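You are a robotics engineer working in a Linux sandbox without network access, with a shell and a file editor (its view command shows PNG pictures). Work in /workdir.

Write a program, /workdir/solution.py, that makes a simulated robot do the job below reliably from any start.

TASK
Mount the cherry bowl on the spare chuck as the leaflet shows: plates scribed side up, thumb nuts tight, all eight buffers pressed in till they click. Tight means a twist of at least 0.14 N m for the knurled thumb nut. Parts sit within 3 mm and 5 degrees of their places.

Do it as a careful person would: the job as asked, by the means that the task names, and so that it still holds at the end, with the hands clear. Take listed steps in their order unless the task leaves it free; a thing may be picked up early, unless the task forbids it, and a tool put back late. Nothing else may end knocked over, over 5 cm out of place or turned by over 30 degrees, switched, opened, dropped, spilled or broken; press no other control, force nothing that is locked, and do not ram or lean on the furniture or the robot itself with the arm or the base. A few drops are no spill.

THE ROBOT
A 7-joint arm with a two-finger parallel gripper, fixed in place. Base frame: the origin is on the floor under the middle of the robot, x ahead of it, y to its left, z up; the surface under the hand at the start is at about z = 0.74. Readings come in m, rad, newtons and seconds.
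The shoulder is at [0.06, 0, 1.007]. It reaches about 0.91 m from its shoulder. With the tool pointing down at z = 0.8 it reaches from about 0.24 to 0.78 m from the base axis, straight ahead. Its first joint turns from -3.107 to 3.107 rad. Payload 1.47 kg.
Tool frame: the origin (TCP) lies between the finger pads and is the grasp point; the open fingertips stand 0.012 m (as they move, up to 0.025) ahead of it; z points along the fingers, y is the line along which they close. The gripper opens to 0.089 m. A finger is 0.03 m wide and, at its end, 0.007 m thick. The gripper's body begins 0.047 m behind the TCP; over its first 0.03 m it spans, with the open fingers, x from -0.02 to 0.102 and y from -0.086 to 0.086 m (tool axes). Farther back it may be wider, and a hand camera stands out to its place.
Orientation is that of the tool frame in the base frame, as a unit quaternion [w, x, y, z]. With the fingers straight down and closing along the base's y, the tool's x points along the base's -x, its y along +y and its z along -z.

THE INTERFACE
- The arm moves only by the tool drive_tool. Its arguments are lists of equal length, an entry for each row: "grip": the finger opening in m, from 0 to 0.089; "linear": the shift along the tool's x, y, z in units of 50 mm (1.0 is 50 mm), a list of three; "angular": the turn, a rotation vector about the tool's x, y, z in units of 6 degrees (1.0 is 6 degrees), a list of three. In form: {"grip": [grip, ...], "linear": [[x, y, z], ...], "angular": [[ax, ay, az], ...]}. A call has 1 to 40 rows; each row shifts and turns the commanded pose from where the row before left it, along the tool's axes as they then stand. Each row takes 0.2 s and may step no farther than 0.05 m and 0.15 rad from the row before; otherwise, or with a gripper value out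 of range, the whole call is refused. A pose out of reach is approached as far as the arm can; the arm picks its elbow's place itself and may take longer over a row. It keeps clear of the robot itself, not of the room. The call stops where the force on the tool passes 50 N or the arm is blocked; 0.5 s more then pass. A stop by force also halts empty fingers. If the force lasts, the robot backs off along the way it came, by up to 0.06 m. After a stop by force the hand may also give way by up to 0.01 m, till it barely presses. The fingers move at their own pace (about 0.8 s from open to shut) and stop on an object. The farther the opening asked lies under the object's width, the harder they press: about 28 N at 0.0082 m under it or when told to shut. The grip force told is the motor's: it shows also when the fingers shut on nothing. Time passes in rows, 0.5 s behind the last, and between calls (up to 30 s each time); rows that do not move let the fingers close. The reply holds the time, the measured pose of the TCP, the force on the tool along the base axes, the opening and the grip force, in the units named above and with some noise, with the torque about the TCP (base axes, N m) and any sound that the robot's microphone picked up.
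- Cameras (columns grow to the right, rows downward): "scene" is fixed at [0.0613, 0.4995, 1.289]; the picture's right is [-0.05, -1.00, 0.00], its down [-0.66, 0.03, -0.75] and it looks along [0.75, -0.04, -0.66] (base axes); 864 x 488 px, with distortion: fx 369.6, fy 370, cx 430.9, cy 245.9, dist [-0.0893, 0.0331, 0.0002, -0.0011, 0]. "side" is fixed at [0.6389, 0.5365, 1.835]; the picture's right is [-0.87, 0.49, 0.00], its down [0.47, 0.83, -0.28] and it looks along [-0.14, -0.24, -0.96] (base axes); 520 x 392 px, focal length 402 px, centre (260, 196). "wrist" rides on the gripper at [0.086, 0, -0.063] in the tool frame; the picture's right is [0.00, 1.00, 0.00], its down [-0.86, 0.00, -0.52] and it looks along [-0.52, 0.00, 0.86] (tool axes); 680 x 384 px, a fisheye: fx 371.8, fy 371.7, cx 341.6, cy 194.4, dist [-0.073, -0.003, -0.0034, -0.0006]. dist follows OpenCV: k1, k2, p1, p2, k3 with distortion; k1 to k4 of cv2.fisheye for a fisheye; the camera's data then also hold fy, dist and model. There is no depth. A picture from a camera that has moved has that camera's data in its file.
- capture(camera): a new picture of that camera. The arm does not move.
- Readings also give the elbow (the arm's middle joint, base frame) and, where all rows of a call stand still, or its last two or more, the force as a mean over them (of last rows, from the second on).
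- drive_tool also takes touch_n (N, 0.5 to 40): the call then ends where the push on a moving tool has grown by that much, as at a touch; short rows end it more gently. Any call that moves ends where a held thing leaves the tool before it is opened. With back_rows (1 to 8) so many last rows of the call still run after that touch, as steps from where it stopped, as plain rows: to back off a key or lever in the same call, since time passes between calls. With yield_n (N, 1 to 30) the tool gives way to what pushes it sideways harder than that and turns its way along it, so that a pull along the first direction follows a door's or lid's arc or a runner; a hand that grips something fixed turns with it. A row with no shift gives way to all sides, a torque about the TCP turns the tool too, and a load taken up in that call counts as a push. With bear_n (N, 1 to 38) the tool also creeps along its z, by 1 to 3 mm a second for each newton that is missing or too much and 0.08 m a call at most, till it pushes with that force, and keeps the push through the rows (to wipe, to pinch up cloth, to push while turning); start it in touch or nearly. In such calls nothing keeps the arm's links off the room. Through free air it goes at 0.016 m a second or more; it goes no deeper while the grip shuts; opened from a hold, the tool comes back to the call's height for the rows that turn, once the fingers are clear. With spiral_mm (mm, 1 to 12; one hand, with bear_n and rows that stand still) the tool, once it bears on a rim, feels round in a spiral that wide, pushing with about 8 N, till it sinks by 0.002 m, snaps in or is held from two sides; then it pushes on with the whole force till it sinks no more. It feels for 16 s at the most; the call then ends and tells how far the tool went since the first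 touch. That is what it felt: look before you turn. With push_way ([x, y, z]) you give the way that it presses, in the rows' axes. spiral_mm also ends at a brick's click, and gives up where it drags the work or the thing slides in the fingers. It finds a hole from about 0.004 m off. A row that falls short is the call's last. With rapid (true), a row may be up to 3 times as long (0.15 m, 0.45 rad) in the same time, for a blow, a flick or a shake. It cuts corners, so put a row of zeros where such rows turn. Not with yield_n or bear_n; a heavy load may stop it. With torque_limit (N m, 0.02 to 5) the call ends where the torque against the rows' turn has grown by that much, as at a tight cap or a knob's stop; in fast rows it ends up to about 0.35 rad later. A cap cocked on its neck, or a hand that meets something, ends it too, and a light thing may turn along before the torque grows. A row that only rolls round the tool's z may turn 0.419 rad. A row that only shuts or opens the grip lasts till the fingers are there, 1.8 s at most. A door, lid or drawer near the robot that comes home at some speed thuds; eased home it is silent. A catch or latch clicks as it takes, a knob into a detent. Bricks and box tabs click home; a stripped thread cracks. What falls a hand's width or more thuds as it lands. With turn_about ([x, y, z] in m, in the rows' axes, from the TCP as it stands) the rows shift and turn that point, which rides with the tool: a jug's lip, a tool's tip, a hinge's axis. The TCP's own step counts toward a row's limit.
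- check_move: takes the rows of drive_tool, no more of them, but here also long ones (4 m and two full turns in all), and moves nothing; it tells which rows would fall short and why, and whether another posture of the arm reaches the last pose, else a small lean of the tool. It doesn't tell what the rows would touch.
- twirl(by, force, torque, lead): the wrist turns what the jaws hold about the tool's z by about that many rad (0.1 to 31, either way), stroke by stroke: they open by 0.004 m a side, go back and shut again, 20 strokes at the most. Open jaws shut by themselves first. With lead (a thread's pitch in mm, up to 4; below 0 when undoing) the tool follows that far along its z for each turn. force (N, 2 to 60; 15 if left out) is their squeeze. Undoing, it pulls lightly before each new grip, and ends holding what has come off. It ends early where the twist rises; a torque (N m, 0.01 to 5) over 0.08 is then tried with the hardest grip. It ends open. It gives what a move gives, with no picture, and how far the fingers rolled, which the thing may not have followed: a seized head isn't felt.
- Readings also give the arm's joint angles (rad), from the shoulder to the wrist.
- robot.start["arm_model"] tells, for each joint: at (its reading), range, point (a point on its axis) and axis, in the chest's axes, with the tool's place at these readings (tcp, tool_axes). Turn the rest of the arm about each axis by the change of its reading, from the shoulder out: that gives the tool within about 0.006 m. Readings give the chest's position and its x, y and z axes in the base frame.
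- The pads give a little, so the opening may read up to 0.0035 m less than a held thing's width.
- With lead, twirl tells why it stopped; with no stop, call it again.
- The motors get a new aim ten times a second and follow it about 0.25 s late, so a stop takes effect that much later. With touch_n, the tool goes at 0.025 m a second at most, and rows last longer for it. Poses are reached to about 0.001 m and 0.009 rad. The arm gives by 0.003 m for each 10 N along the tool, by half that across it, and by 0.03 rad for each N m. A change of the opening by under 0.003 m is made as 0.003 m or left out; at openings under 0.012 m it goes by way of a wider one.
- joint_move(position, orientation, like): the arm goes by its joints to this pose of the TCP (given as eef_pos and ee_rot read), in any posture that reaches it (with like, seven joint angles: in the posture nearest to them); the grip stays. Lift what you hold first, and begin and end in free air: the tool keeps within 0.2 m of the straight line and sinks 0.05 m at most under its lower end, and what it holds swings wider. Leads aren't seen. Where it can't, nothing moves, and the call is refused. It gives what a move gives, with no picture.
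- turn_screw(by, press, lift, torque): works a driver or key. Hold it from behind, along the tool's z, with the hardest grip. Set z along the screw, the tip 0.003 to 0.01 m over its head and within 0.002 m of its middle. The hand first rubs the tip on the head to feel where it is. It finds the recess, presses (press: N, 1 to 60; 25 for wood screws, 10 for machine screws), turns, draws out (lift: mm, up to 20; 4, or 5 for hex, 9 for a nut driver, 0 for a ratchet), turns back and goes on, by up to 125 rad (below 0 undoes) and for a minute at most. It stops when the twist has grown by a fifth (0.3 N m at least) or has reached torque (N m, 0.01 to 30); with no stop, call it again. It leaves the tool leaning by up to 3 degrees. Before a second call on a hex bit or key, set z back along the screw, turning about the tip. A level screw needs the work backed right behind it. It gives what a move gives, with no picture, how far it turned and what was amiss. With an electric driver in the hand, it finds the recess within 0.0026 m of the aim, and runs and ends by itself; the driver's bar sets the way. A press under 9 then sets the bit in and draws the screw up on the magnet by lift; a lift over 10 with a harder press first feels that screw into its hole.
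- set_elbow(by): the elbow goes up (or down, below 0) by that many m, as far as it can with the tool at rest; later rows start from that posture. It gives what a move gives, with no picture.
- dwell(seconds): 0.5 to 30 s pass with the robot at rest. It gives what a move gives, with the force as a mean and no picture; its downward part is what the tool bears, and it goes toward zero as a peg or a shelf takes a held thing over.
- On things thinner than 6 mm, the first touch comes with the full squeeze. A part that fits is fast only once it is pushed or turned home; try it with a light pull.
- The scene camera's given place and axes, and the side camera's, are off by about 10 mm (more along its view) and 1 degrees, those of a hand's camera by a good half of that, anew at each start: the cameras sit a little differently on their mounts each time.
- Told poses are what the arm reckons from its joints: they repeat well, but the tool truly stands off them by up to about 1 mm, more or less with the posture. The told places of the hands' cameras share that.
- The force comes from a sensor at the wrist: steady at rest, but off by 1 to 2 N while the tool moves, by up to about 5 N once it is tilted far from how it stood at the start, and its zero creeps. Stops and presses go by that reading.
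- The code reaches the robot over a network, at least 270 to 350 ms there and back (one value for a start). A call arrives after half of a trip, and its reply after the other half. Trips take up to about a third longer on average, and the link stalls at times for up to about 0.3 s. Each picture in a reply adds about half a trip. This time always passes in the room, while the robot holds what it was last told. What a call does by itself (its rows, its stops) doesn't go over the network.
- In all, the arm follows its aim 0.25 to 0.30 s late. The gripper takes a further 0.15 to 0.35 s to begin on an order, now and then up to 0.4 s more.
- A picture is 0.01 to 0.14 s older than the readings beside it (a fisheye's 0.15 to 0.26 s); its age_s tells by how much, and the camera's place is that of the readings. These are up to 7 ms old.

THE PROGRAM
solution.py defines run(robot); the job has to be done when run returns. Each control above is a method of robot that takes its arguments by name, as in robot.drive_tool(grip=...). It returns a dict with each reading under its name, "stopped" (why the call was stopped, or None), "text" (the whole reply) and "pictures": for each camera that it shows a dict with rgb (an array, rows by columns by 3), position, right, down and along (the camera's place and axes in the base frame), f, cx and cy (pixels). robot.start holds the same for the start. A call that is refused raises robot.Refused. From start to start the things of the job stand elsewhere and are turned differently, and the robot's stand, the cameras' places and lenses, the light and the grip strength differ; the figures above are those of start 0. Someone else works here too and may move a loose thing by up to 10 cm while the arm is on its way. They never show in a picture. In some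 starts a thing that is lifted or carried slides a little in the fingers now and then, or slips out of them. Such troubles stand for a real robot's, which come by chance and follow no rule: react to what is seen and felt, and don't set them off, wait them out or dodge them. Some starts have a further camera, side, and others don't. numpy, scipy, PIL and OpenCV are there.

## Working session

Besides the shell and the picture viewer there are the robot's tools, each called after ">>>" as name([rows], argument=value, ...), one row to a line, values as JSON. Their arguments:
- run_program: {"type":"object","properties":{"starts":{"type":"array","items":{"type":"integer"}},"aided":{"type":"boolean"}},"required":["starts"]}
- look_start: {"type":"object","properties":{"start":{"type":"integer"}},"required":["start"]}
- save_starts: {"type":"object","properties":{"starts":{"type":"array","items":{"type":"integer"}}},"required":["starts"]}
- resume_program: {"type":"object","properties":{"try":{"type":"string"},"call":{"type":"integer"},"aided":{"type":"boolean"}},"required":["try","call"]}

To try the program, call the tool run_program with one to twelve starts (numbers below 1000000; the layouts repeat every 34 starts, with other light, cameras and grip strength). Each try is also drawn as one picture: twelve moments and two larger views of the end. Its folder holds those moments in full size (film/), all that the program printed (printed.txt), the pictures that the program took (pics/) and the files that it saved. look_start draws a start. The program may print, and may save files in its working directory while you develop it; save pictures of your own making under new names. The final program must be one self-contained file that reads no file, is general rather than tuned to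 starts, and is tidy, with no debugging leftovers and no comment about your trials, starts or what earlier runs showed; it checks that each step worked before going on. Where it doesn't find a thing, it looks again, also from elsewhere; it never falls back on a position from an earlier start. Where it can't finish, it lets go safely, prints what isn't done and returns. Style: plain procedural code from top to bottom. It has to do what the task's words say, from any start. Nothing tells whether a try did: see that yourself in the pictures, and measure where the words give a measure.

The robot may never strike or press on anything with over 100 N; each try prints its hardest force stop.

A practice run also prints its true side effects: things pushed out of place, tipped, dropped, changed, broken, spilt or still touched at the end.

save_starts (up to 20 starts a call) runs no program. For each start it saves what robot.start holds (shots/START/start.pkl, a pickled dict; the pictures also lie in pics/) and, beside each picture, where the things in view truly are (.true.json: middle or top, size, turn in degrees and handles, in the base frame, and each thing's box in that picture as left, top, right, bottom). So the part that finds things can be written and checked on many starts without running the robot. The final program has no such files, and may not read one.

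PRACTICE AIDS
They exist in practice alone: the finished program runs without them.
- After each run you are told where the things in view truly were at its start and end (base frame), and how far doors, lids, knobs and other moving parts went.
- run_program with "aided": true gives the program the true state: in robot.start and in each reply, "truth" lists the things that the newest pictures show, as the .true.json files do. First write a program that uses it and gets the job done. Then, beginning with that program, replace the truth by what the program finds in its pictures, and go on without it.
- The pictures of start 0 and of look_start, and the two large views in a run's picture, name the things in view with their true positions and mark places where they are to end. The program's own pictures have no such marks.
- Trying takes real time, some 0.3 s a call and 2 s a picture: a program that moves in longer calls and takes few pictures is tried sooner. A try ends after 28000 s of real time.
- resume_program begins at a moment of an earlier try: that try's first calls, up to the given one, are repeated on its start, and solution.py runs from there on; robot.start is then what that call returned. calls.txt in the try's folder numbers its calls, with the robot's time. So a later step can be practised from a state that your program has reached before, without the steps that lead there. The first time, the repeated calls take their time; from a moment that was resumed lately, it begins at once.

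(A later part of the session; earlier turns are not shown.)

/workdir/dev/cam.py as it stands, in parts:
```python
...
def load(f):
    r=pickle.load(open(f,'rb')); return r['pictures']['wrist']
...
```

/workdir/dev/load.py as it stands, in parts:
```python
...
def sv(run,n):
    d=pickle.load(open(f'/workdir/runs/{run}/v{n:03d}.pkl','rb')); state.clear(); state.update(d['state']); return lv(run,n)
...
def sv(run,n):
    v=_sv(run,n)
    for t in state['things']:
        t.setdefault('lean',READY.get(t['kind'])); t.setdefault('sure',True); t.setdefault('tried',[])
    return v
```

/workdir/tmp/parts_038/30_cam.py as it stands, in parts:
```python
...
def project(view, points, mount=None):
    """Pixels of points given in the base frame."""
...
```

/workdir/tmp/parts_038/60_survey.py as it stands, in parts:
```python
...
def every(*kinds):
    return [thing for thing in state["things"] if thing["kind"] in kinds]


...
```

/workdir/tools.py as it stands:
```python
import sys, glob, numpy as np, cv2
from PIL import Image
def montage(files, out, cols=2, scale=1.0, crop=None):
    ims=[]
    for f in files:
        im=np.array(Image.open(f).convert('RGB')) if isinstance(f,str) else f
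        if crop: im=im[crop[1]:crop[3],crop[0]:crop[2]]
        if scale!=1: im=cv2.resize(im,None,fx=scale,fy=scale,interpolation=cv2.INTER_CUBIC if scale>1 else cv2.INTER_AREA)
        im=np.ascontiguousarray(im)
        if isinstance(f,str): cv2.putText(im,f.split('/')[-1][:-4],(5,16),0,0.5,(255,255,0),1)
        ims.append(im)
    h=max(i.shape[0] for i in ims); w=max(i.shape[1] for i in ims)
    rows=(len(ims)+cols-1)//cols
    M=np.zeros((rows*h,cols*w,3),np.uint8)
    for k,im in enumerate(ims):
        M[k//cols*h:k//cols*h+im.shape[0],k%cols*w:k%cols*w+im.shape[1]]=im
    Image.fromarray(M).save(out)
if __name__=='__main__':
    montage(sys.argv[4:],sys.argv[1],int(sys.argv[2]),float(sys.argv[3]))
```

>>> run_program(starts=[155,156,157,158,159,160,161,162,163,164])

```text
start 155: the program ran to its end; ended at 2614 s after 726 calls; force stops 0; side effects: none; picture: runs/044_start155/film.png
truly, at the start (base frame, m): quarter plate middle [0.59, 0.499, 0.746], turned -84.0 degrees; quarter plate middle [0.55, 0.278, 0.746], turned -108.0 degrees; quarter plate middle [0.35, 0.447, 0.746], turned 78.0 degrees; quarter plate middle [0.514, 0.379, 0.746], turned 90.0 degrees; padded support plug middle [0.324, 0.086, 0.775], turned -162.0 degrees; upturned cherry bowl middle [0.409, -0.198, 0.769], turned 113.0 degrees; knurled thumb nut middle [0.478, 0.457, 0.747], turned 98.0 degrees; knurled thumb nut middle [0.457, 0.518, 0.747], turned 137.0 degrees; knurled thumb nut middle [0.31, 0.239, 0.747], turned -144.0 degrees; knurled thumb nut middle [0.638, 0.373, 0.747], turned -65.0 degrees; rubber buffer middle [0.359, -0.044, 0.749], turned -51.0 degrees; rubber buffer middle [0.647, -0.189, 0.749], turned 142.0 degrees; rubber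 buffer middle [0.494, -0.019, 0.749], turned 123.0 degrees; rubber buffer middle [0.615, 0.05, 0.749], turned 118.0 degrees; rubber buffer middle [0.437, 0.212, 0.749], turned -107.0 degrees; rubber buffer middle [0.751, -0.069, 0.749], turned -81.0 degrees
truly, at the end (base frame, m): quarter plate middle [0.505, 0.061, 0.812], turned -90.0 degrees; quarter plate middle [0.505, 0.165, 0.812], turned 90.0 degrees; quarter plate middle [0.453, 0.113, 0.812], turned -179.0 degrees; quarter plate middle [0.557, 0.112, 0.812], turned 0.0 degrees; padded support plug middle [0.504, 0.112, 0.819], turned -177.0 degrees; upturned cherry bowl middle [0.504, 0.113, 0.847], turned 93.0 degrees; knurled thumb nut middle [0.465, 0.113, 0.825], turned 39.0 degrees; knurled thumb nut middle [0.545, 0.113, 0.825], turned 84.0 degrees; knurled thumb nut middle [0.505, 0.073, 0.825], turned 176.0 degrees; knurled thumb nut middle [0.505, 0.153, 0.825], turned -100.0 degrees; rubber buffer middle [0.533, 0.044, 0.824], turned -71.0 degrees; rubber buffer middle [0.573, 0.084, 0.824], turned -42.0 degrees; rubber buffer middle [0.437, 0.085, 0.824], turned -64.0 degrees; rubber buffer middle [0.573, 0.141, 0.824], turned 64.0 degrees; rubber buffer middle [0.534, 0.182, 0.824], turned 71.0 degrees; rubber buffer middle [0.477, 0.045, 0.824], turned -116.0 degrees
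The bowl is mounted.

start 156: the program ran to its end; ended at 3329 s after 917 calls; force stops 0; side effects: none; picture: runs/044_start156/film.png
truly, at the start (base frame, m): quarter plate middle [0.224, 0.332, 0.746], turned -132.0 degrees; quarter plate middle [0.302, 0.472, 0.746], turned -28.0 degrees; quarter plate middle [0.144, 0.483, 0.746], turned 164.0 degrees; quarter plate middle [0.106, 0.63, 0.746], turned -65.0 degrees; padded support plug middle [0.319, 0.17, 0.775], turned 68.0 degrees; upturned cherry bowl middle [0.504, 0.19, 0.769], turned -109.0 degrees; knurled thumb nut middle [-0.018, 0.703, 0.747], turned -163.0 degrees; knurled thumb nut middle [0.022, 0.495, 0.747], turned 17.0 degrees; knurled thumb nut middle [0.224, 0.696, 0.747], turned 144.0 degrees; knurled thumb nut middle [0.269, 0.758, 0.747], turned 174.0 degrees; rubber buffer middle [0.372, 0.231, 0.749], turned 25.0 degrees; rubber buffer middle [0.525, 0.044, 0.749], turned 47.0 degrees; rubber buffer middle [0.588, 0.047, 0.749], turned 121.0 degrees; rubber buffer middle [0.314, 0.332, 0.749], turned -36.0 degrees; rubber buffer middle [0.739, 0.313, 0.749], turned -157.0 degrees; rubber buffer middle [0.325, 0.248, 0.749], turned 21.0 degrees
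truly, at the end (base frame, m): quarter plate middle [0.421, 0.365, 0.812], turned -45.0 degrees; quarter plate middle [0.347, 0.364, 0.812], turned -135.0 degrees; quarter plate middle [0.347, 0.438, 0.812], turned 135.0 degrees; quarter plate middle [0.421, 0.438, 0.812], turned 45.0 degrees; padded support plug middle [0.383, 0.401, 0.819], turned -78.0 degrees; upturned cherry bowl middle [0.383, 0.4, 0.847], turned -74.0 degrees; knurled thumb nut middle [0.412, 0.43, 0.825], turned 145.0 degrees; knurled thumb nut middle [0.355, 0.373, 0.825], turned 68.0 degrees; knurled thumb nut middle [0.412, 0.373, 0.825], turned 94.0 degrees; rubber buffer middle [0.316, 0.373, 0.824], turned -148.0 degrees; rubber buffer middle [0.452, 0.373, 0.824], turned -29.0 degrees; rubber buffer middle [0.356, 0.333, 0.824], turned -105.0 degrees; rubber buffer middle [0.315, 0.429, 0.824], turned 154.0 degrees; rubber buffer middle [0.453, 0.43, 0.824], turned 122.0 degrees; rubber buffer middle [0.412, 0.47, 0.824], turned -55.0 degrees; rubber buffer middle [0.356, 0.469, 0.824], turned 120.0 degrees
The bowl is mounted.

start 157: the program ran to its end; ended at 1619 s after 502 calls; force stops 0; side effects: none; picture: runs/044_start157/film.png
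truly, at the start (base frame, m): quarter plate middle [0.324, 0.222, 0.746], turned -151.0 degrees; quarter plate middle [0.5, 0.207, 0.746], turned 89.0 degrees; quarter plate middle [0.282, 0.396, 0.746], turned -1.0 degrees; quarter plate middle [0.438, 0.409, 0.746], turned 125.0 degrees; padded support plug middle [0.301, 0.111, 0.775], turned 98.0 degrees; upturned cherry bowl middle [0.504, -0.336, 0.769], turned 140.0 degrees; knurled thumb nut middle [0.307, 0.549, 0.747], turned -131.0 degrees; knurled thumb nut middle [0.578, 0.298, 0.747], turned 91.0 degrees; knurled thumb nut middle [0.598, 0.02, 0.747], turned 173.0 degrees; knurled thumb nut middle [0.504, 0.314, 0.747], turned 3.0 degrees; rubber buffer middle [0.297, -0.013, 0.749], turned -71.0 degrees; rubber buffer middle [0.583, 0.116, 0.749], turned 58.0 degrees; rubber buffer middle [0.441, -0.056, 0.749], turned 79.0 degrees; rubber buffer middle [0.363, -0.096, 0.749], turned 26.0 degrees; rubber buffer middle [0.356, 0.005, 0.749], turned -86.0 degrees; rubber buffer middle [0.594, -0.112, 0.749], turned 154.0 degrees
truly, at the end (base frame, m): quarter plate middle [0.402, 0.063, 0.812], turned -180.0 degrees; quarter plate middle [0.455, 0.115, 0.812], turned 90.0 degrees; quarter plate middle [0.471, 0.093, 0.83], turned -87.0 degrees; quarter plate middle [0.507, 0.063, 0.812], turned 0.0 degrees; padded support plug middle [0.301, 0.111, 0.775], turned 98.0 degrees; upturned cherry bowl middle [0.434, -0.327, 0.769], turned 130.0 degrees; knurled thumb nut middle [0.307, 0.549, 0.747], turned -131.0 degrees; knurled thumb nut middle [0.578, 0.298, 0.747], turned 91.0 degrees; knurled thumb nut middle [0.598, 0.02, 0.747], turned 173.0 degrees; knurled thumb nut middle [0.504, 0.314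, 0.747], turned 3.0 degrees; rubber buffer middle [0.297, -0.013, 0.749], turned -71.0 degrees; rubber buffer middle [0.583, 0.116, 0.749], turned 58.0 degrees; rubber buffer middle [0.432, -0.115, 0.749], turned -150.0 degrees; rubber buffer middle [0.363, -0.096, 0.749], turned 26.0 degrees; rubber buffer middle [0.373, -0.27, 0.749], turned -50.0 degrees; rubber buffer middle [0.594, -0.112, 0.749], turned 154.0 degrees
Stopped: a plate was not found.
Not done: plate, 1 of 4.
Not done: nut, 4 of 4.
Not done: buffer, 8 of 8.
Not done: plug, 1 of 1.
Not done: bowl, 1 of 1.

start 158: the program ran to its end; ended at 2713 s after 724 calls; force stops 0; side effects: none; picture: runs/044_start158/film.png
truly, at the start (base frame, m): quarter plate middle [0.279, 0.247, 0.746], turned 0.0 degrees; quarter plate middle [-0.004, 0.718, 0.746], turned 59.0 degrees; quarter plate middle [0.111, 0.537, 0.746], turned -61.0 degrees; quarter plate middle [0.233, 0.626, 0.746], turned 120.0 degrees; padded support plug middle [0.224, 0.432, 0.775], turned -139.0 degrees; upturned cherry bowl middle [0.529, 0.145, 0.769], turned -44.0 degrees; knurled thumb nut middle [-0.017, 0.523, 0.747], turned 49.0 degrees; knurled thumb nut middle [0.34, 0.595, 0.747], turned 36.0 degrees; knurled thumb nut middle [0.067, 0.638, 0.747], turned 128.0 degrees; knurled thumb nut middle [0.142, 0.741, 0.747], turned -56.0 degrees; rubber buffer middle [0.183, 0.336, 0.749], turned 50.0 degrees; rubber buffer middle [0.754, 0.285, 0.749], turned 167.0 degrees; rubber buffer middle [0.546, 0.451, 0.749], turned -54.0 degrees; rubber buffer middle [0.372, 0.312, 0.749], turned 107.0 degrees; rubber buffer middle [0.439, 0.4, 0.749], turned 172.0 degrees; rubber buffer middle [0.394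, 0.549, 0.749], turned -116.0 degrees
truly, at the end (base frame, m): quarter plate middle [0.311, 0.474, 0.812], turned 136.0 degrees; quarter plate middle [0.386, 0.4, 0.812], turned -45.0 degrees; quarter plate middle [0.311, 0.4, 0.812], turned -135.0 degrees; quarter plate middle [0.385, 0.474, 0.812], turned 45.0 degrees; padded support plug middle [0.189, 0.441, 0.775], turned -125.0 degrees; upturned cherry bowl middle [0.529, 0.145, 0.769], turned -44.0 degrees; knurled thumb nut middle [0.377, 0.465, 0.825], turned -1.0 degrees; knurled thumb nut middle [0.32, 0.465, 0.825], turned 10.0 degrees; knurled thumb nut middle [0.32, 0.408, 0.825], turned 78.0 degrees; knurled thumb nut middle [0.348, 0.436, 0.801], turned 15.0 degrees; rubber buffer middle [0.183, 0.336, 0.749], turned 50.0 degrees; rubber buffer middle [0.754, 0.285, 0.749], turned 167.0 degrees; rubber buffer middle [0.546, 0.451, 0.749], turned -54.0 degrees; rubber buffer middle [0.407, 0.293, 0.749], turned -110.0 degrees; rubber buffer middle [0.408, 0.212, 0.749], turned 70.0 degrees; rubber buffer middle [0.217, 0.529, 0.749], turned 90.0 degrees
Stopped: not all nuts could be seated.
Not done: nut, 1 of 4.
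Not done: buffer, 8 of 8.
Not done: plug, 1 of 1.
Not done: bowl, 1 of 1.

start 159: the program ran to its end; ended at 2753 s after 748 calls; force stops 0; side effects: none; picture: runs/044_start159/film.png
truly, at the start (base frame, m): quarter plate middle [0.331, 0.076, 0.746], turned -164.0 degrees; quarter plate middle [0.559, 0.06, 0.746], turned 159.0 degrees; quarter plate middle [0.374, 0.251, 0.746], turned -149.0 degrees; quarter plate middle [0.603, 0.275, 0.746], turned -86.0 degrees; padded support plug middle [0.698, -0.301, 0.775], turned -124.0 degrees; upturned cherry bowl middle [0.289, -0.187, 0.769], turned 102.0 degrees; knurled thumb nut middle [0.403, 0.354, 0.747], turned 93.0 degrees; knurled thumb nut middle [0.573, 0.343, 0.747], turned -18.0 degrees; knurled thumb nut middle [0.572, 0.451, 0.747], turned -18.0 degrees; knurled thumb nut middle [0.522, 0.38, 0.747], turned 17.0 degrees; rubber buffer middle [0.373, -0.061, 0.749], turned 179.0 degrees; rubber buffer middle [0.509, -0.136, 0.749], turned -55.0 degrees; rubber buffer middle [0.397, -0.34, 0.749], turned 41.0 degrees; rubber buffer middle [0.336, -0.41, 0.749], turned -152.0 degrees; rubber buffer middle [0.59, -0.068, 0.749], turned -97.0 degrees; rubber buffer middle [0.472, 0.116, 0.749], turned -64.0 degrees
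truly, at the end (base frame, m): quarter plate middle [0.455, 0.015, 0.812], turned 90.0 degrees; quarter plate middle [0.403, -0.038, 0.812], turned 180.0 degrees; quarter plate middle [0.455, -0.09, 0.812], turned -90.0 degrees; quarter plate middle [0.507, -0.038, 0.812], turned 1.0 degrees; padded support plug middle [0.454, -0.037, 0.819], turned -78.0 degrees; upturned cherry bowl middle [0.454, -0.038, 0.847], turned 137.0 degrees; knurled thumb nut middle [0.455, 0.003, 0.825], turned 44.0 degrees; knurled thumb nut middle [0.455, -0.077, 0.825], turned 100.0 degrees; knurled thumb nut middle [0.415, -0.037, 0.825], turned -84.0 degrees; knurled thumb nut middle [0.495, -0.037, 0.825], turned -37.0 degrees; rubber buffer middle [0.387, -0.009, 0.824], turned 3.0 degrees; rubber buffer middle [0.483, -0.106, 0.824], turned -73.0 degrees; rubber buffer middle [0.523, -0.009, 0.824], turned 15.0 degrees; rubber buffer middle [0.427, 0.031, 0.824], turned 120.0 degrees; rubber buffer middle [0.523, -0.066, 0.824], turned -30.0 degrees; rubber buffer middle [0.484, 0.031, 0.824], turned 70.0 degrees
The bowl is mounted.

start 160: the program ran to its end; ended at 3152 s after 891 calls; force stops 0; side effects: none; picture: runs/044_start160/film.png
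truly, at the start (base frame, m): quarter plate middle [0.355, -0.24, 0.746], turned 28.0 degrees; quarter plate middle [0.434, 0.073, 0.746], turned -23.0 degrees; quarter plate middle [0.27, 0.02, 0.746], turned -49.0 degrees; quarter plate middle [0.464, 0.273, 0.746], turned 162.0 degrees; padded support plug middle [0.338, -0.138, 0.775], turned -176.0 degrees; upturned cherry bowl middle [0.33, -0.487, 0.769], turned -87.0 degrees; knurled thumb nut middle [0.572, 0.002, 0.747], turned 78.0 degrees; knurled thumb nut middle [0.331, -0.07, 0.747], turned 89.0 degrees; knurled thumb nut middle [0.285, 0.122, 0.747], turned -51.0 degrees; knurled thumb nut middle [0.245, 0.213, 0.747], turned -112.0 degrees; rubber buffer middle [0.431, -0.423, 0.749], turned 86.0 degrees; rubber buffer middle [0.385, -0.05, 0.749], turned -116.0 degrees; rubber buffer middle [0.406, -0.363, 0.749], turned 19.0 degrees; rubber buffer middle [0.259, -0.297, 0.749], turned -167.0 degrees; rubber buffer middle [0.58, -0.148, 0.749], turned 94.0 degrees; rubber buffer middle [0.473, -0.417, 0.749], turned -109.0 degrees
truly, at the end (base frame, m): quarter plate middle [0.403, -0.137, 0.812], turned -180.0 degrees; quarter plate middle [0.507, -0.137, 0.812], turned -1.0 degrees; quarter plate middle [0.455, -0.189, 0.812], turned -89.0 degrees; quarter plate middle [0.455, -0.085, 0.812], turned 90.0 degrees; padded support plug middle [0.454, -0.137, 0.819], turned 129.0 degrees; upturned cherry bowl middle [0.454, -0.137, 0.847], turned -41.0 degrees; knurled thumb nut middle [0.415, -0.137, 0.825], turned 84.0 degrees; knurled thumb nut middle [0.455, -0.177, 0.825], turned -119.0 degrees; knurled thumb nut middle [0.455, -0.097, 0.825], turned 162.0 degrees; rubber buffer middle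 [0.483, -0.205, 0.824], turned -59.0 degrees; rubber buffer middle [0.484, -0.068, 0.824], turned -171.0 degrees; rubber buffer middle [0.427, -0.206, 0.824], turned -105.0 degrees; rubber buffer middle [0.387, -0.165, 0.824], turned -149.0 degrees; rubber buffer middle [0.524, -0.109, 0.824], turned 25.0 degrees; rubber buffer middle [0.523, -0.166, 0.824], turned -23.0 degrees; rubber buffer middle [0.387, -0.109, 0.824], turned -12.0 degrees
The bowl is mounted.

start 161: the program ran to its end; ended at 2923 s after 811 calls; force stops 0; side effects: none; picture: runs/044_start161/film.png
truly, at the start (base frame, m): quarter plate middle [0.401, 0.17, 0.746], turned -114.0 degrees; quarter plate middle [0.449, 0.492, 0.746], turned -74.0 degrees; quarter plate middle [0.232, 0.529, 0.746], turned 166.0 degrees; quarter plate middle [0.265, 0.287, 0.746], turned -132.0 degrees; padded support plug middle [0.727, 0.249, 0.775], turned -3.0 degrees; upturned cherry bowl middle [0.592, -0.02, 0.769], turned -58.0 degrees; knurled thumb nut middle [0.095, 0.466, 0.747], turned -140.0 degrees; knurled thumb nut middle [0.17, 0.625, 0.747], turned 119.0 degrees; knurled thumb nut middle [0.131, 0.576, 0.747], turned -86.0 degrees; knurled thumb nut middle [0.324, 0.622, 0.747], turned 74.0 degrees; rubber buffer middle [0.657, 0.148, 0.749], turned 98.0 degrees; rubber buffer middle [0.355, 0.391, 0.749], turned -54.0 degrees; rubber buffer middle [0.574, 0.192, 0.749], turned 176.0 degrees; rubber buffer middle [0.47, 0.233, 0.749], turned 126.0 degrees; rubber buffer middle [0.572, 0.406, 0.749], turned 178.0 degrees; rubber buffer middle [0.562, 0.269, 0.749], turned 109.0 degrees
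truly, at the end (base frame, m): quarter plate middle [0.492, 0.294, 0.812], turned -46.0 degrees; quarter plate middle [0.417, 0.368, 0.812], turned 135.0 degrees; quarter plate middle [0.491, 0.368, 0.812], turned 45.0 degrees; quarter plate middle [0.418, 0.294, 0.812], turned -135.0 degrees; padded support plug middle [0.454, 0.33, 0.819], turned 13.0 degrees; upturned cherry bowl middle [0.454, 0.33, 0.847], turned -37.0 degrees; knurled thumb nut middle [0.426, 0.302, 0.825], turned 176.0 degrees; knurled thumb nut middle [0.483, 0.302, 0.825], turned 68.0 degrees; knurled thumb nut middle [0.483, 0.359, 0.825], turned -137.0 degrees; knurled thumb nut middle [0.426, 0.359, 0.825], turned 37.0 degrees; rubber buffer middle [0.386, 0.359, 0.824], turned 149.0 degrees; rubber buffer middle [0.482, 0.399, 0.824], turned -146.0 degrees; rubber buffer middle [0.427, 0.262, 0.824], turned -92.0 degrees; rubber buffer middle [0.386, 0.302, 0.824], turned 124.0 degrees; rubber buffer middle [0.426, 0.399, 0.824], turned 115.0 degrees; rubber buffer middle [0.522, 0.359, 0.824], turned -33.0 degrees
The bowl is mounted.

start 162: the program ran to its end; ended at 2530 s after 639 calls; force stops 0; side effects: none; picture: runs/044_start162/film.png
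truly, at the start (base frame, m): quarter plate middle [0.335, 0.247, 0.746], turned 163.0 degrees; quarter plate middle [0.434, 0.114, 0.746], turned -167.0 degrees; quarter plate middle [0.081, 0.609, 0.746], turned -82.0 degrees; quarter plate middle [0.358, 0.532, 0.746], turned -62.0 degrees; padded support plug middle [0.586, 0.092, 0.775], turned 78.0 degrees; upturned cherry bowl middle [0.571, -0.077, 0.769], turned 152.0 degrees; knurled thumb nut middle [0.22, 0.439, 0.747], turned 131.0 degrees; knurled thumb nut middle [0.253, 0.373, 0.747], turned 126.0 degrees; knurled thumb nut middle [0.319, 0.423, 0.747], turned 162.0 degrees; knurled thumb nut middle [0.398, 0.345, 0.747], turned 62.0 degrees; rubber buffer middle [0.525, 0.417, 0.749], turned -108.0 degrees; rubber buffer middle [0.588, 0.178, 0.749], turned 120.0 degrees; rubber buffer middle [0.755, 0.22, 0.749], turned -70.0 degrees; rubber buffer middle [0.841, 0.27, 0.749], turned 95.0 degrees; rubber buffer middle [0.811, 0.228, 0.749], turned 157.0 degrees; rubber buffer middle [0.662, 0.054, 0.749], turned 59.0 degrees
truly, at the end (base frame, m): quarter plate middle [0.453, 0.258, 0.812], turned -135.0 degrees; quarter plate middle [0.527, 0.258, 0.812], turned -47.0 degrees; quarter plate middle [0.453, 0.332, 0.812], turned 135.0 degrees; quarter plate middle [0.526, 0.332, 0.812], turned 43.0 degrees; padded support plug middle [0.586, 0.092, 0.775], turned 78.0 degrees; upturned cherry bowl middle [0.571, -0.077, 0.769], turned 152.0 degrees; knurled thumb nut middle [0.49, 0.295, 0.802], turned 17.0 degrees; knurled thumb nut middle [0.518, 0.324, 0.825], turned 89.0 degrees; knurled thumb nut middle [0.461, 0.267, 0.825], turned 129.0 degrees; knurled thumb nut middle [0.461,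 0.324, 0.825], turned 54.0 degrees; rubber buffer middle [0.34, 0.357, 0.749], turned 10.0 degrees; rubber buffer middle [0.588, 0.178, 0.749], turned 120.0 degrees; rubber buffer middle [0.755, 0.22, 0.749], turned -70.0 degrees; rubber buffer middle [0.841, 0.27, 0.749], turned 95.0 degrees; rubber buffer middle [0.811, 0.228, 0.749], turned 157.0 degrees; rubber buffer middle [0.662, 0.054, 0.749], turned 59.0 degrees
Stopped: not all nuts could be seated.
Not done: nut, 1 of 4.
Not done: buffer, 8 of 8.
Not done: plug, 1 of 1.
Not done: bowl, 1 of 1.

start 163: the program ran to its end; ended at 4143 s after 1189 calls; force stops 0; side effects: none; picture: runs/044_start163/film.png
truly, at the start (base frame, m): quarter plate middle [0.448, 0.129, 0.746], turned 0.0 degrees; quarter plate middle [0.421, 0.434, 0.746], turned 135.0 degrees; quarter plate middle [0.522, 0.269, 0.746], turned 16.0 degrees; quarter plate middle [0.685, 0.374, 0.746], turned 102.0 degrees; padded support plug middle [0.429, -0.148, 0.775], turned -6.0 degrees; upturned cherry bowl middle [0.437, -0.345, 0.769], turned -40.0 degrees; knurled thumb nut middle [0.494, 0.033, 0.747], turned 50.0 degrees; knurled thumb nut middle [0.639, 0.448, 0.747], turned 17.0 degrees; knurled thumb nut middle [0.617, 0.179, 0.747], turned 56.0 degrees; knurled thumb nut middle [0.759, 0.214, 0.747], turned 90.0 degrees; rubber buffer middle [0.426, -0.086, 0.749], turned 64.0 degrees; rubber buffer middle [0.534, -0.147, 0.749], turned -128.0 degrees; rubber buffer middle [0.356, -0.146, 0.749], turned -85.0 degrees; rubber buffer middle [0.493, -0.199, 0.749], turned 71.0 degrees; rubber buffer middle [0.633, 0.07, 0.749], turned 58.0 degrees; rubber buffer middle [0.611, -0.389, 0.749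], turned 41.0 degrees
truly, at the end (base frame, m): quarter plate middle [0.555, 0.015, 0.812], turned 89.0 degrees; quarter plate middle [0.607, -0.038, 0.812], turned 0.0 degrees; quarter plate middle [0.503, -0.038, 0.812], turned -180.0 degrees; quarter plate middle [0.555, -0.09, 0.812], turned -90.0 degrees; padded support plug middle [0.554, -0.037, 0.819], turned 160.0 degrees; upturned cherry bowl middle [0.554, -0.037, 0.847], turned 12.0 degrees; knurled thumb nut middle [0.555, 0.003, 0.825], turned 7.0 degrees; knurled thumb nut middle [0.515, -0.037, 0.825], turned -46.0 degrees; knurled thumb nut middle [0.555, -0.077, 0.825], turned -152.0 degrees; knurled thumb nut middle [0.595, -0.037, 0.825], turned 54.0 degrees; rubber buffer middle [0.487, -0.066, 0.824], turned -160.0 degrees; rubber buffer middle [0.487, -0.009, 0.824], turned -175.0 degrees; rubber buffer middle [0.527, -0.106, 0.824], turned -26.0 degrees; rubber buffer middle [0.527, 0.031, 0.824], turned 26.0 degrees; rubber buffer middle [0.583, 0.03, 0.824], turned 119.0 degrees; rubber buffer middle [0.624, -0.066, 0.824], turned -64.0 degrees
The bowl is mounted.

start 164: the program ran to its end; ended at 3477 s after 1031 calls; force stops 0; side effects: none; picture: runs/044_start164/film.png
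truly, at the start (base frame, m): quarter plate middle [0.368, -0.227, 0.746], turned -33.0 degrees; quarter plate middle [0.532, -0.43, 0.746], turned 51.0 degrees; quarter plate middle [0.485, -0.161, 0.746], turned -141.0 degrees; quarter plate middle [0.688, -0.203, 0.746], turned -164.0 degrees; padded support plug middle [0.276, -0.382, 0.775], turned -101.0 degrees; upturned cherry bowl middle [0.047, -0.511, 0.769], turned 59.0 degrees; knurled thumb nut middle [0.566, -0.102, 0.747], turned -67.0 degrees; knurled thumb nut middle [0.689, -0.379, 0.747], turned -38.0 degrees; knurled thumb nut middle [0.409, -0.329, 0.747], turned 95.0 degrees; knurled thumb nut middle [0.622, -0.397, 0.747], turned -88.0 degrees; rubber buffer middle [0.196, -0.606, 0.749], turned 173.0 degrees; rubber buffer middle [0.085, -0.743, 0.749], turned 4.0 degrees; rubber buffer middle [0.197, -0.441, 0.749], turned -114.0 degrees; rubber buffer middle [0.418, -0.552, 0.749], turned -38.0 degrees; rubber buffer middle [0.072, -0.65, 0.749], turned 69.0 degrees; rubber buffer middle [0.257, -0.336, 0.749], turned -135.0 degrees
truly, at the end (base frame, m): quarter plate middle [0.403, -0.456, 0.812], turned -45.0 degrees; quarter plate middle [0.402, -0.382, 0.812], turned 45.0 degrees; quarter plate middle [0.329, -0.382, 0.812], turned 135.0 degrees; quarter plate middle [0.329, -0.456, 0.812], turned -135.0 degrees; padded support plug middle [0.365, -0.419, 0.819], turned -140.0 degrees; upturned cherry bowl middle [0.366, -0.418, 0.847], turned 93.0 degrees; knurled thumb nut middle [0.338, -0.391, 0.825], turned -126.0 degrees; knurled thumb nut middle [0.338, -0.447, 0.825], turned 107.0 degrees; knurled thumb nut middle [0.394, -0.391, 0.825], turned -52.0 degrees; knurled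 thumb nut middle [0.394, -0.447, 0.825], turned -101.0 degrees; rubber buffer middle [0.394, -0.351, 0.824], turned 80.0 degrees; rubber buffer middle [0.434, -0.447, 0.824], turned -162.0 degrees; rubber buffer middle [0.337, -0.487, 0.824], turned -120.0 degrees; rubber buffer middle [0.338, -0.35, 0.824], turned 95.0 degrees; rubber buffer middle [0.434, -0.391, 0.824], turned -20.0 degrees; rubber buffer middle [0.298, -0.391, 0.824], turned -149.0 degrees
The bowl is mounted.
```

```bash
cd /workdir; for d in runs/044*; do echo "$(basename $d): $(grep -E 'NOTE (testdrop|cover|uncover)' $d/log.txt | awk '{printf "%s %s %s %s; ", $2,substr($4,1,5),$5,($6=="lowering"?"low":"")}')"; done; N=16 ./S 044 | awk '/^044/{p=($1~/157|158|162/)} p' | cut -c1-130
```

```text
044_start155: #180 cover nut ; #352 uncov  ; 
044_start156: #154 testd nut ; #211 testd nut ; #528 testd buffer ; #637 testd buffer low; #755 testd plug ; #844 testd bowl ; 
044_start157: #92 testd plate ; #168 testd plate ; #265 uncov  ; #272 testd bowl ; #434 uncov  ; 
044_start158: #49 testd plug ; #100 testd plate ; #142 testd plate ; #289 testd nut ; #420 testd nut ; 
044_start159: #73 testd buffer ; #141 testd plate ; #177 uncov  ; #232 testd nut low; #260 testd nut ; #455 testd buffer low; 
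044_start160: #74 testd plug ; #127 testd plate ; #170 testd plate ; #767 testd buffer ; 
044_start161: #107 testd plate low; #132 testd plate ; #261 testd nut ; #394 testd buffer low; #664 testd buffer ; #749 testd bowl ; 
044_start162: #116 testd plate ; #160 testd plate ; #310 testd nut low; #362 testd nut ; 
044_start163: #72 testd buffer ; #104 testd plate low; #130 testd plate ; #253 testd nut ; #336 testd nut ; #727 testd buffer ; #1042 testd plug ; #1131 testd bowl ; 
044_start164: #49 testd plug ; #92 testd nut ; #132 testd plate low; #201 testd plate ; #309 testd nut ; #720 testd buffer ; #998 testd bowl ; 
044_start157 1617 #500 {'direct': 5, 'aside': 3, 'spiral': 0} Not done: bowl, 1 of 1.
      #92 v27 testdrop plate [-0.105, 0.072, 0.096]
      #93 heard: thud']
      #94 v27 the plate slipped out of the fingers
      #111 v33 drag plate [-0.0104, 0.0591, 0.0] [0.0, -0.0, -1.0]
      #168 v47 testdrop plate [-0.007, 0.041, 0.106]
      #170 v47 the plate slipped out of the fingers
      #246 v76 refused joint_move it found no way there; nothing moved
      #253 v79 refused joint_move it found no way there; nothing moved
      #265 v84 uncover
      #272 v85 testdrop bowl [-0.172, -0.401, 0.069]
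      #274 v85 the bowl slipped out of the fingers
      #434 v146 uncover
      #482 v161 ["out of reach, approached as far as the arm can: row 1 (row 1: the arm would meet the rob
      #482 v161 look the arm did not get to its goal (out of reach)
      #483 v161 ["out of reach, approached as far as the arm can: row 1 (row 1: the arm would meet the rob
      #484 v161 ["out of reach, approached as far as the arm can: row 1 (row 1: the arm would meet the rob
      ... 25 more
044_start158 2702 #723 {'direct': 12, 'aside': 36, 'spiral': 0} Not done: bowl, 1 of 1.
      #35 v15 refused joint_move it found no way there; nothing moved
      #49 v19 testdrop plug [-0.106, 0.099, 0.076]
      #51 v19 the plug slipped out of the fingers
      #100 v28 testdrop plate [-0.078, -0.011, 0.107]
      #102 v28 the plate slipped out of the fingers
      #142 v37 testdrop plate [-0.196, -0.09, 0.061]
      #144 v37 the plate slipped out of the fingers
      #289 v70 testdrop nut [0.103, 0.12, 0.027]
      #291 v70 the nut slipped out of the fingers
      #420 v91 testdrop nut [-0.011, -0.001, 0.111]
      #422 v91 the nut slipped out of the fingers
      #443 v100 NO WAY None
      #452 v104 NO WAY None
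      #461 v108 NO WAY None
      #472 v112 NO WAY None
      #481 v116 NO WAY None
      ... 24 more
044_start162 2518 #639 {'direct': 10, 'aside': 33, 'spiral': 0} Not done: bowl, 1 of 1.
      #116 v33 testdrop plate [0.041, 0.125, 0.09]
      #118 v33 the plate slipped out of the fingers
      #134 v39 drag plate [0.0104, 0.0591, 0.0] [0.0, 0.0, -1.0]
      #160 v45 testdrop plate [0.056, -0.003, 0.105]
      #162 v45 the plate slipped out of the fingers
      #310 v74 testdrop nut lowering [0.002, -0.043, 0.092]
      #312 v74 the nut slipped out of the fingers
      #362 v89 testdrop nut [0.011, -0.015, 0.11]
      #364 v89 the nut slipped out of the fingers
      #386 v98 NO WAY None
      #396 v102 NO WAY None
      #405 v106 NO WAY None
      #414 v110 NO WAY None
      #424 v114 NO WAY None
      #433 v118 NO WAY None
      #442 v122 NO WAY None
      ... 22 more
```

```bash
cd /workdir; grep -E "LOCATE|poses" runs/044_start158/log.txt | tail -2 | cut -c1-150; grep -E "LOCATE|poses" runs/044_start162/log.txt | tail -2 | cut -c1-150;  grep -E "LOCATE|poses" runs/044_start157/log.txt | awk '{split($2,n,"#"); if (n[2]>170) print}' | head -5 | cut -c1-150; python3 - <<'E'
exec(open('/workdir/dev/load.py').read())
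rows=[]
for run,ns in (('044_start158',(101,102,103,104)),('044_start162',(99,100,101,102)),('044_start157',(48,49,50,52))):
    ims=[]
    for n in ns:
        v=sv(run,n); im=v['d']['pic']['rgb']; c=project(v,every('chuck')[0]['T'][:3,3]).astype(int); h=60 if '157' not in run else 130
        ims.append(cv2.resize(cv2.getRectSubPix(im,(2*h,2*h),(float(c[0]),float(c[1]))),(270,270),interpolation=cv2.INTER_CUBIC))
    rows.append(np.hstack(ims))
from PIL import Image
Image.fromarray(np.vstack(rows)).save('tmp/m.png')
E
```

```text
2702 #722 poses nut [(0, 0.039), (90, 0.039), (180, 0.041)] 0.29 True
2702 #722 LOCATE nut 0.2904 None [0.349, 0.4375, 0.8021] 153.7504
2518 #638 poses nut [(0, 0.047), (90, 0.054), (180, 0.049)] 0.31 True
2518 #638 LOCATE nut 0.3097 None [0.4886, 0.296, 0.8036] 165.9746
589 #192 LOCATE plate 0.0347 None [0.2089, -0.263, 0.78] 104.2071
749 #237 LOCATE plate 0.2717 None [0.5093, 0.0643, 0.8172] 11.2745
817 #254 LOCATE plate 0.0234 None [0.1166, -0.1691, 0.7956] 112.2092
944 #293 LOCATE plate 0.0471 None [0.4038, -0.4138, 0.7896] 119.3641
985 #304 LOCATE plate 0.0312 None [0.1663, -0.1333, 0.7783] 95.738
```

View /workdir/tmp/m.png

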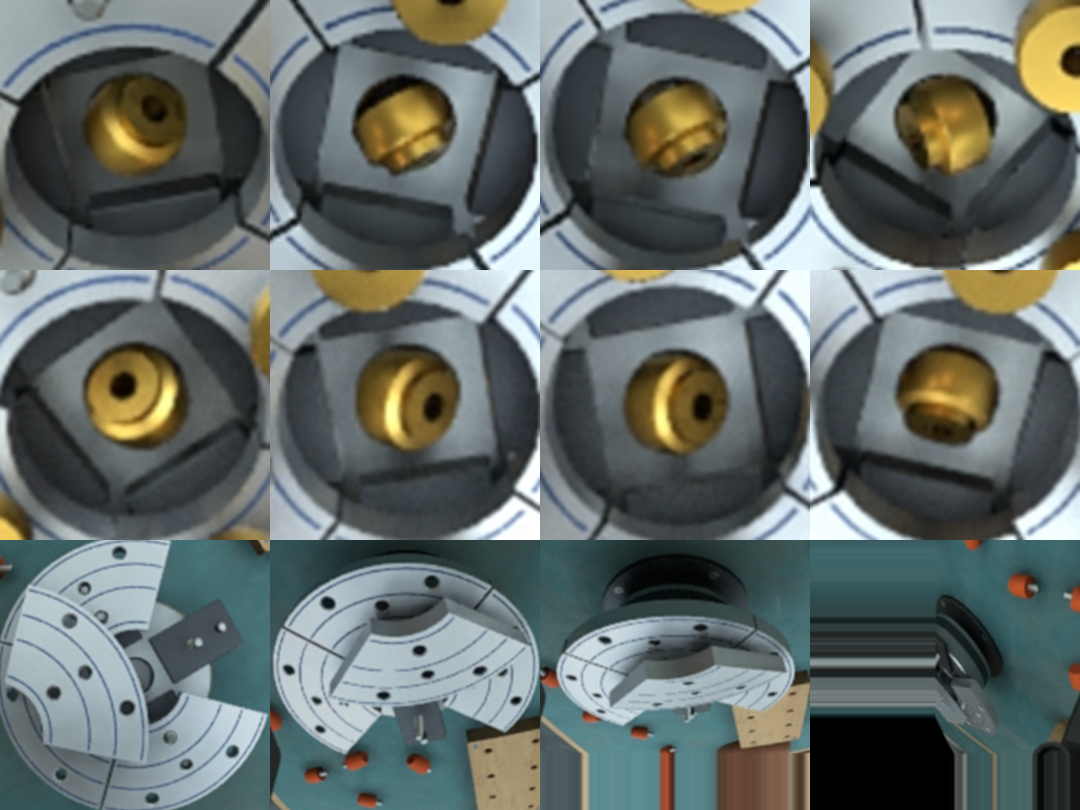

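```bash
cd /workdir && ls && cat build.sh && wc -l parts/* && cat parts/40_move.py
```

```text
L
LL
S
build.sh
dev
parts
pics
runs
shots
solution.py
start0
tmp
tools.py
#!/bin/bash
# build.sh [experiment]: joins the parts into solution.py; without an experiment the log lines are left out
cd /workdir
if [ -n "$1" ]; then cat parts/*.py dev/hooks.py $1 > solution.py; else cat parts/*.py | grep -v -E '^ *(LOG|CHECK)\(' | sed -e 's/except Setback as setback:/except Setback:/' > solution.py; fi
python3 -c "import ast;ast.parse(open('solution.py').read())"
   91 parts/10_base.py
   58 parts/15_parts.py
   48 parts/20_arm.py
   98 parts/25_clear.py
   81 parts/30_cam.py
  156 parts/35_fit.py
  190 parts/40_move.py
  138 parts/50_find.py
  162 parts/55_locate.py
  273 parts/60_survey.py
  182 parts/70_grasp.py
  258 parts/80_handle.py
  154 parts/90_job.py
 1889 total


# ---------------------------------------------------------------- moving

def read_pose(reading):
    return pose(reading["eef_pos"], Rotation.from_quat(np.roll(reading["ee_rot"], -1)).as_rotvec())


def tool():
    return read_pose(state["now"])


def drive(robot, poses, grip=None, step=0.04, rest=2, **options):
    """Takes the tool through the poses, then lets it rest for some rows. Returns why it was stopped, or None."""
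    if grip is not None:
        state["grip"] = float(grip)
    rows, last = [], tool()
    for goal in poses:
        change = inverse(last) @ goal
        count = int(np.ceil(max(np.linalg.norm(change[:3, 3]) / step, np.linalg.norm(turn_of(change)) / 0.14, 1e-9)))
        stages = [between(last, goal, k / count) for k in range(count + 1)]
        rows += [inverse(a) @ b for a, b in zip(stages, stages[1:])]
        last = goal
    rows += [np.eye(4)] * rest
    for part in np.array_split(rows, -(-len(rows) // 40)):
        state["now"] = robot.drive_tool(grip=[state["grip"]] * len(part),
                                        linear=[(row[:3, 3] / 0.05).tolist() for row in part],
                                        angular=[(turn_of(row) / (6 * DEG)).tolist() for row in part], **options)
        state["clicks"] += "heard: snap" in state["now"]["text"]
        if state["held"] and not holding():
            raise Setback("the %s slipped out of the fingers" % state["held"]["kind"])
        if state["now"]["stopped"] or "out of reach" in state["now"]["text"]:
            return state["now"]["stopped"] or "out of reach"
    return None


def holding():
    now = state["now"]
    return now["finger_gap"] > 0.003 and now["gripper_force"] > 8 and "left the tool" not in now["text"]


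def miss(goal):
    """How far the tool is from a pose, a turn counted at a lever of 50 mm."""
    change = inverse(tool()) @ goal
    return max(np.linalg.norm(change[:3, 3]), 0.05 * np.linalg.norm(turn_of(change)))


def route(goal, bulge, height, spacing, points, solid_list):
    """Poses from above the tool to above a goal, as a move by the joints would go but for a bulge sideways.
    Each is lifted to a height and clear of the solids. None if they cannot be."""
    q_from, q_to = postures([tool(), goal])[0]
    q_from[6] += 2 * np.pi * round((state["now"]["joint angles"][6] - q_from[6]) / (2 * np.pi))
    sweep = np.abs((q_to - q_from) * [0.6, 0.6, 0.1, 0.5, 0.2, 0.25, 0.13]).max() + 2.5 * np.linalg.norm(bulge)
    shares = np.linspace(0, 1, int(sweep / spacing) + 2)
    poses = arm_frames(q_from + np.outer(shares, q_to - q_from))[2]
    poses[0], poses[-1] = tool(), goal
    poses[:, :3, 3] += np.outer(4 * shares * (1 - shares), bulge)
    rises = height - lowest(poses, points)
    poses[:, 2, 3] += rises if state["held"] else np.maximum(rises, 0)
    poses[[0, -1], 2, 3] = np.maximum(poses[[0, -1], 2, 3], [tool()[2, 3], goal[2, 3]])
    left = np.arange(len(poses))
    for _ in range(40):
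        lack = 0.01 - clearance(poses[left], points, solid_list)
        left = left[lack > 0]
        if not len(left):
            levels = np.pad(poses[:, 2, 3], 1, "edge")
            poses[:, 2, 3] = np.max([levels[:-2], levels[1:-1], levels[2:]], 0)
            return poses
        poses[left, 2, 3] += np.maximum(lack[lack > 0], 0.004)
    return None


def route_cost(poses, solid_list):
    """Grows with a route's length, with the poses that the arm may not reach, and with how far a held part
    would fall and what it would fall on."""
    q, room = postures(poses)
    if arm_clearance(q, solid_list).min() < 0.008 or np.abs(np.diff(q[1:], axis=0)).max(initial=0) > 1.5:
        return np.inf
    costs = 0.02 + 3 * (room < 0) + np.maximum(poses[:, 2, 3] - BENCH - 0.25, 0)
    if state["held"]:
        load = poses @ state["held"]["in_hand"]
        outline = outline_points(state["held"]["kind"])
        under = apply(load, outline.mean(0, keepdims=True))[:, 0] * [1, 1, 0] + BENCH * UP
        crowded = distances(under, solid_list) < 1.5 * SIZES[state["held"]["kind"]]
        costs += lowest(load, outline) + 0.05 * crowded + 3 * ~on_bench(under)
    return costs.sum()


def travel(robot, goal, grip=None):
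    """Goes to a pose in free air, over or round what stands in the way. A part is carried low and slowly.
    Where the goal is close beside something, the hand feels its way down."""
    points, solid_list = hand_points(max(state["now"]["finger_gap"], grip or 0)), obstacles()
    height, spacing = (0.02, 0.018) if state["held"] else (0.085, 0.032)
    best, least = None, np.inf
    for bulge in np.vstack([np.zeros(3), rings([(0.07, 0), (0.15, 0)], 8), rings([(0.1, 0.15)], 4)]):
        poses = route(goal, bulge, height, spacing, points, solid_list)
        cost = np.inf if poses is None else route_cost(poses, solid_list)
        if cost < least:
            best, least = poses, cost
        if least < 2 and not state["held"]:
            break
    if best is None:
        raise Setback("there was no clear way for the arm")
    LOG("route", len(best), least)
    tight = clearance(goal[None], points, solid_list)[0] < 0.008
    stopped = drive(robot, [best[0], *best, best[-1], best[-1] if tight else goal], grip, step=1.5 * spacing, rest=3)
    if stopped in (None, "out of reach") and miss(goal) > 2 * MM and min(miss(goal), miss(best[-1])) < 0.03:
        stopped = drive(robot, [goal], rest=3, touch_n=6)
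    if miss(goal) > 4 * MM:
        raise Setback("the arm did not get to its goal (%s)" % stopped)


def rise(robot, height, grip=None):
    drive(robot, [moved(tool(), height * UP)], grip, step=0.025)


def draw_back(robot):
    drive(robot, [moved(tool() @ pose((0, 0, -0.03)), 0.01 * UP)], step=0.02)


def raise_elbow(robot):
    """Brings an elbow that has drifted sideways back up, if there is room for that here."""
    now, solid_list, points = state["now"], obstacles(), hand_points(OPEN)
    q = np.linspace(now["joint angles"], postures([tool()])[0][0], 15)
    poses = arm_frames(q)[2]
    if (abs(q[0, 2] - q[-1, 2]) > 0.35 and lowest(poses, points).min() > 0.05
            and min(clearance(poses, points, solid_list).min(), arm_clearance(q, solid_list).min()) > 0.025):
        with suppress(robot.Refused):
            state["now"] = robot.joint_move(position=list(now["eef_pos"]), orientation=list(now["ee_rot"]),
                                            like=q[-1].tolist())


def unwind(robot):
    """Where the shoulder has turned far round, goes high up and turns it back there."""
    if abs(state["now"]["joint angles"][2]) > 1.2:
        q = [[bearing(tool()[:3, 3]), 0.1, 0, 1.9, 0, 1.1, postures([tool()])[0][0, 6]]]
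        LOG("NOTE unwind")
        with suppress(Setback):
            travel(robot, arm_frames(np.array(q))[2][0])
        raise_elbow(robot)


def rate(paths, points, margin, solid_list):
    """A cost for each path of tool poses, from the joints' room and the clearance of the arm and of the hand's
    points; infinite where one of them is lacking, or where the way up from its last pose is not free."""
    paths = np.array(paths)
    costs = np.zeros(len(paths))
    for k in range(paths.shape[1]):
        left = np.flatnonzero(costs < np.inf)
        if len(left):
            poses = paths[left, k]
            q, room = postures(poses)
            clear = np.minimum(clearance(poses, points, solid_list, k == paths.shape[1] - 1), arm_clearance(q, solid_list) - 0.01)
            effort = np.abs(q - state["now"]["joint angles"]) @ [0.05, 0, 0, 0, 0.05, 0, 0.05]
            cost = effort + 2 * np.maximum(0.3 - room, 0) + 200 * np.maximum(margin + 5 * MM - clear, 0)
            possible = (room > 0) & (clear > margin) & (lowest(poses, points) > 0)
            costs[left] = np.maximum(costs[left], np.where(possible, cost, np.inf))
    return costs


def snap(robot):
    picture = robot.capture(camera="wrist")["pictures"]["wrist"]
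    return make_view(picture, tool(), state["now"]["finger_gap"])


def look_at(robot, target, distance, yaw=None, tilts=(30, 15, 45, 0), ignored=None):
    """A picture of a point, from a side where nothing hides it (near yaw, if that is given); None if it is out
    of reach. The camera looks straight down when the hand's tilt is 30 degrees."""
    unwind(robot)
    hiding = obstacles(ignored)
    points, paths, costs = hand_points(OPEN), [], []
    for choice, tilt in enumerate(tilts):
        for turn in np.arange(0, 360, 15) * DEG:
            T = hand((0, 0, 0), turn + (yaw or 0), tilt * DEG)
            eye = T @ state["mount"]
            sight = target - np.outer(np.linspace(0.02, distance, 25), eye[:3, 2])
            paths.append([lifted(moved(T, sight[-1] - eye[:3, 3]), 0.085, points)])
            hidden = np.clip(1.5 - distances(sight, hiding, False).min() / 0.01, 0, 2)
            costs.append(0.1 * choice + 3 * hidden + (0 if yaw is None else 2 * abs(wrap(turn))))
    costs = costs + rate(paths, points, 0.015, obstacles())
    for k in np.argsort(costs)[:(costs < np.inf).sum()][:13:6]:
        try:
            travel(robot, paths[k][0], OPEN)
        except Setback as setback:
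            LOG("SETBACK look", setback)
            draw_back(robot)
            continue
        raise_elbow(robot)
        return snap(robot)
    return None
```

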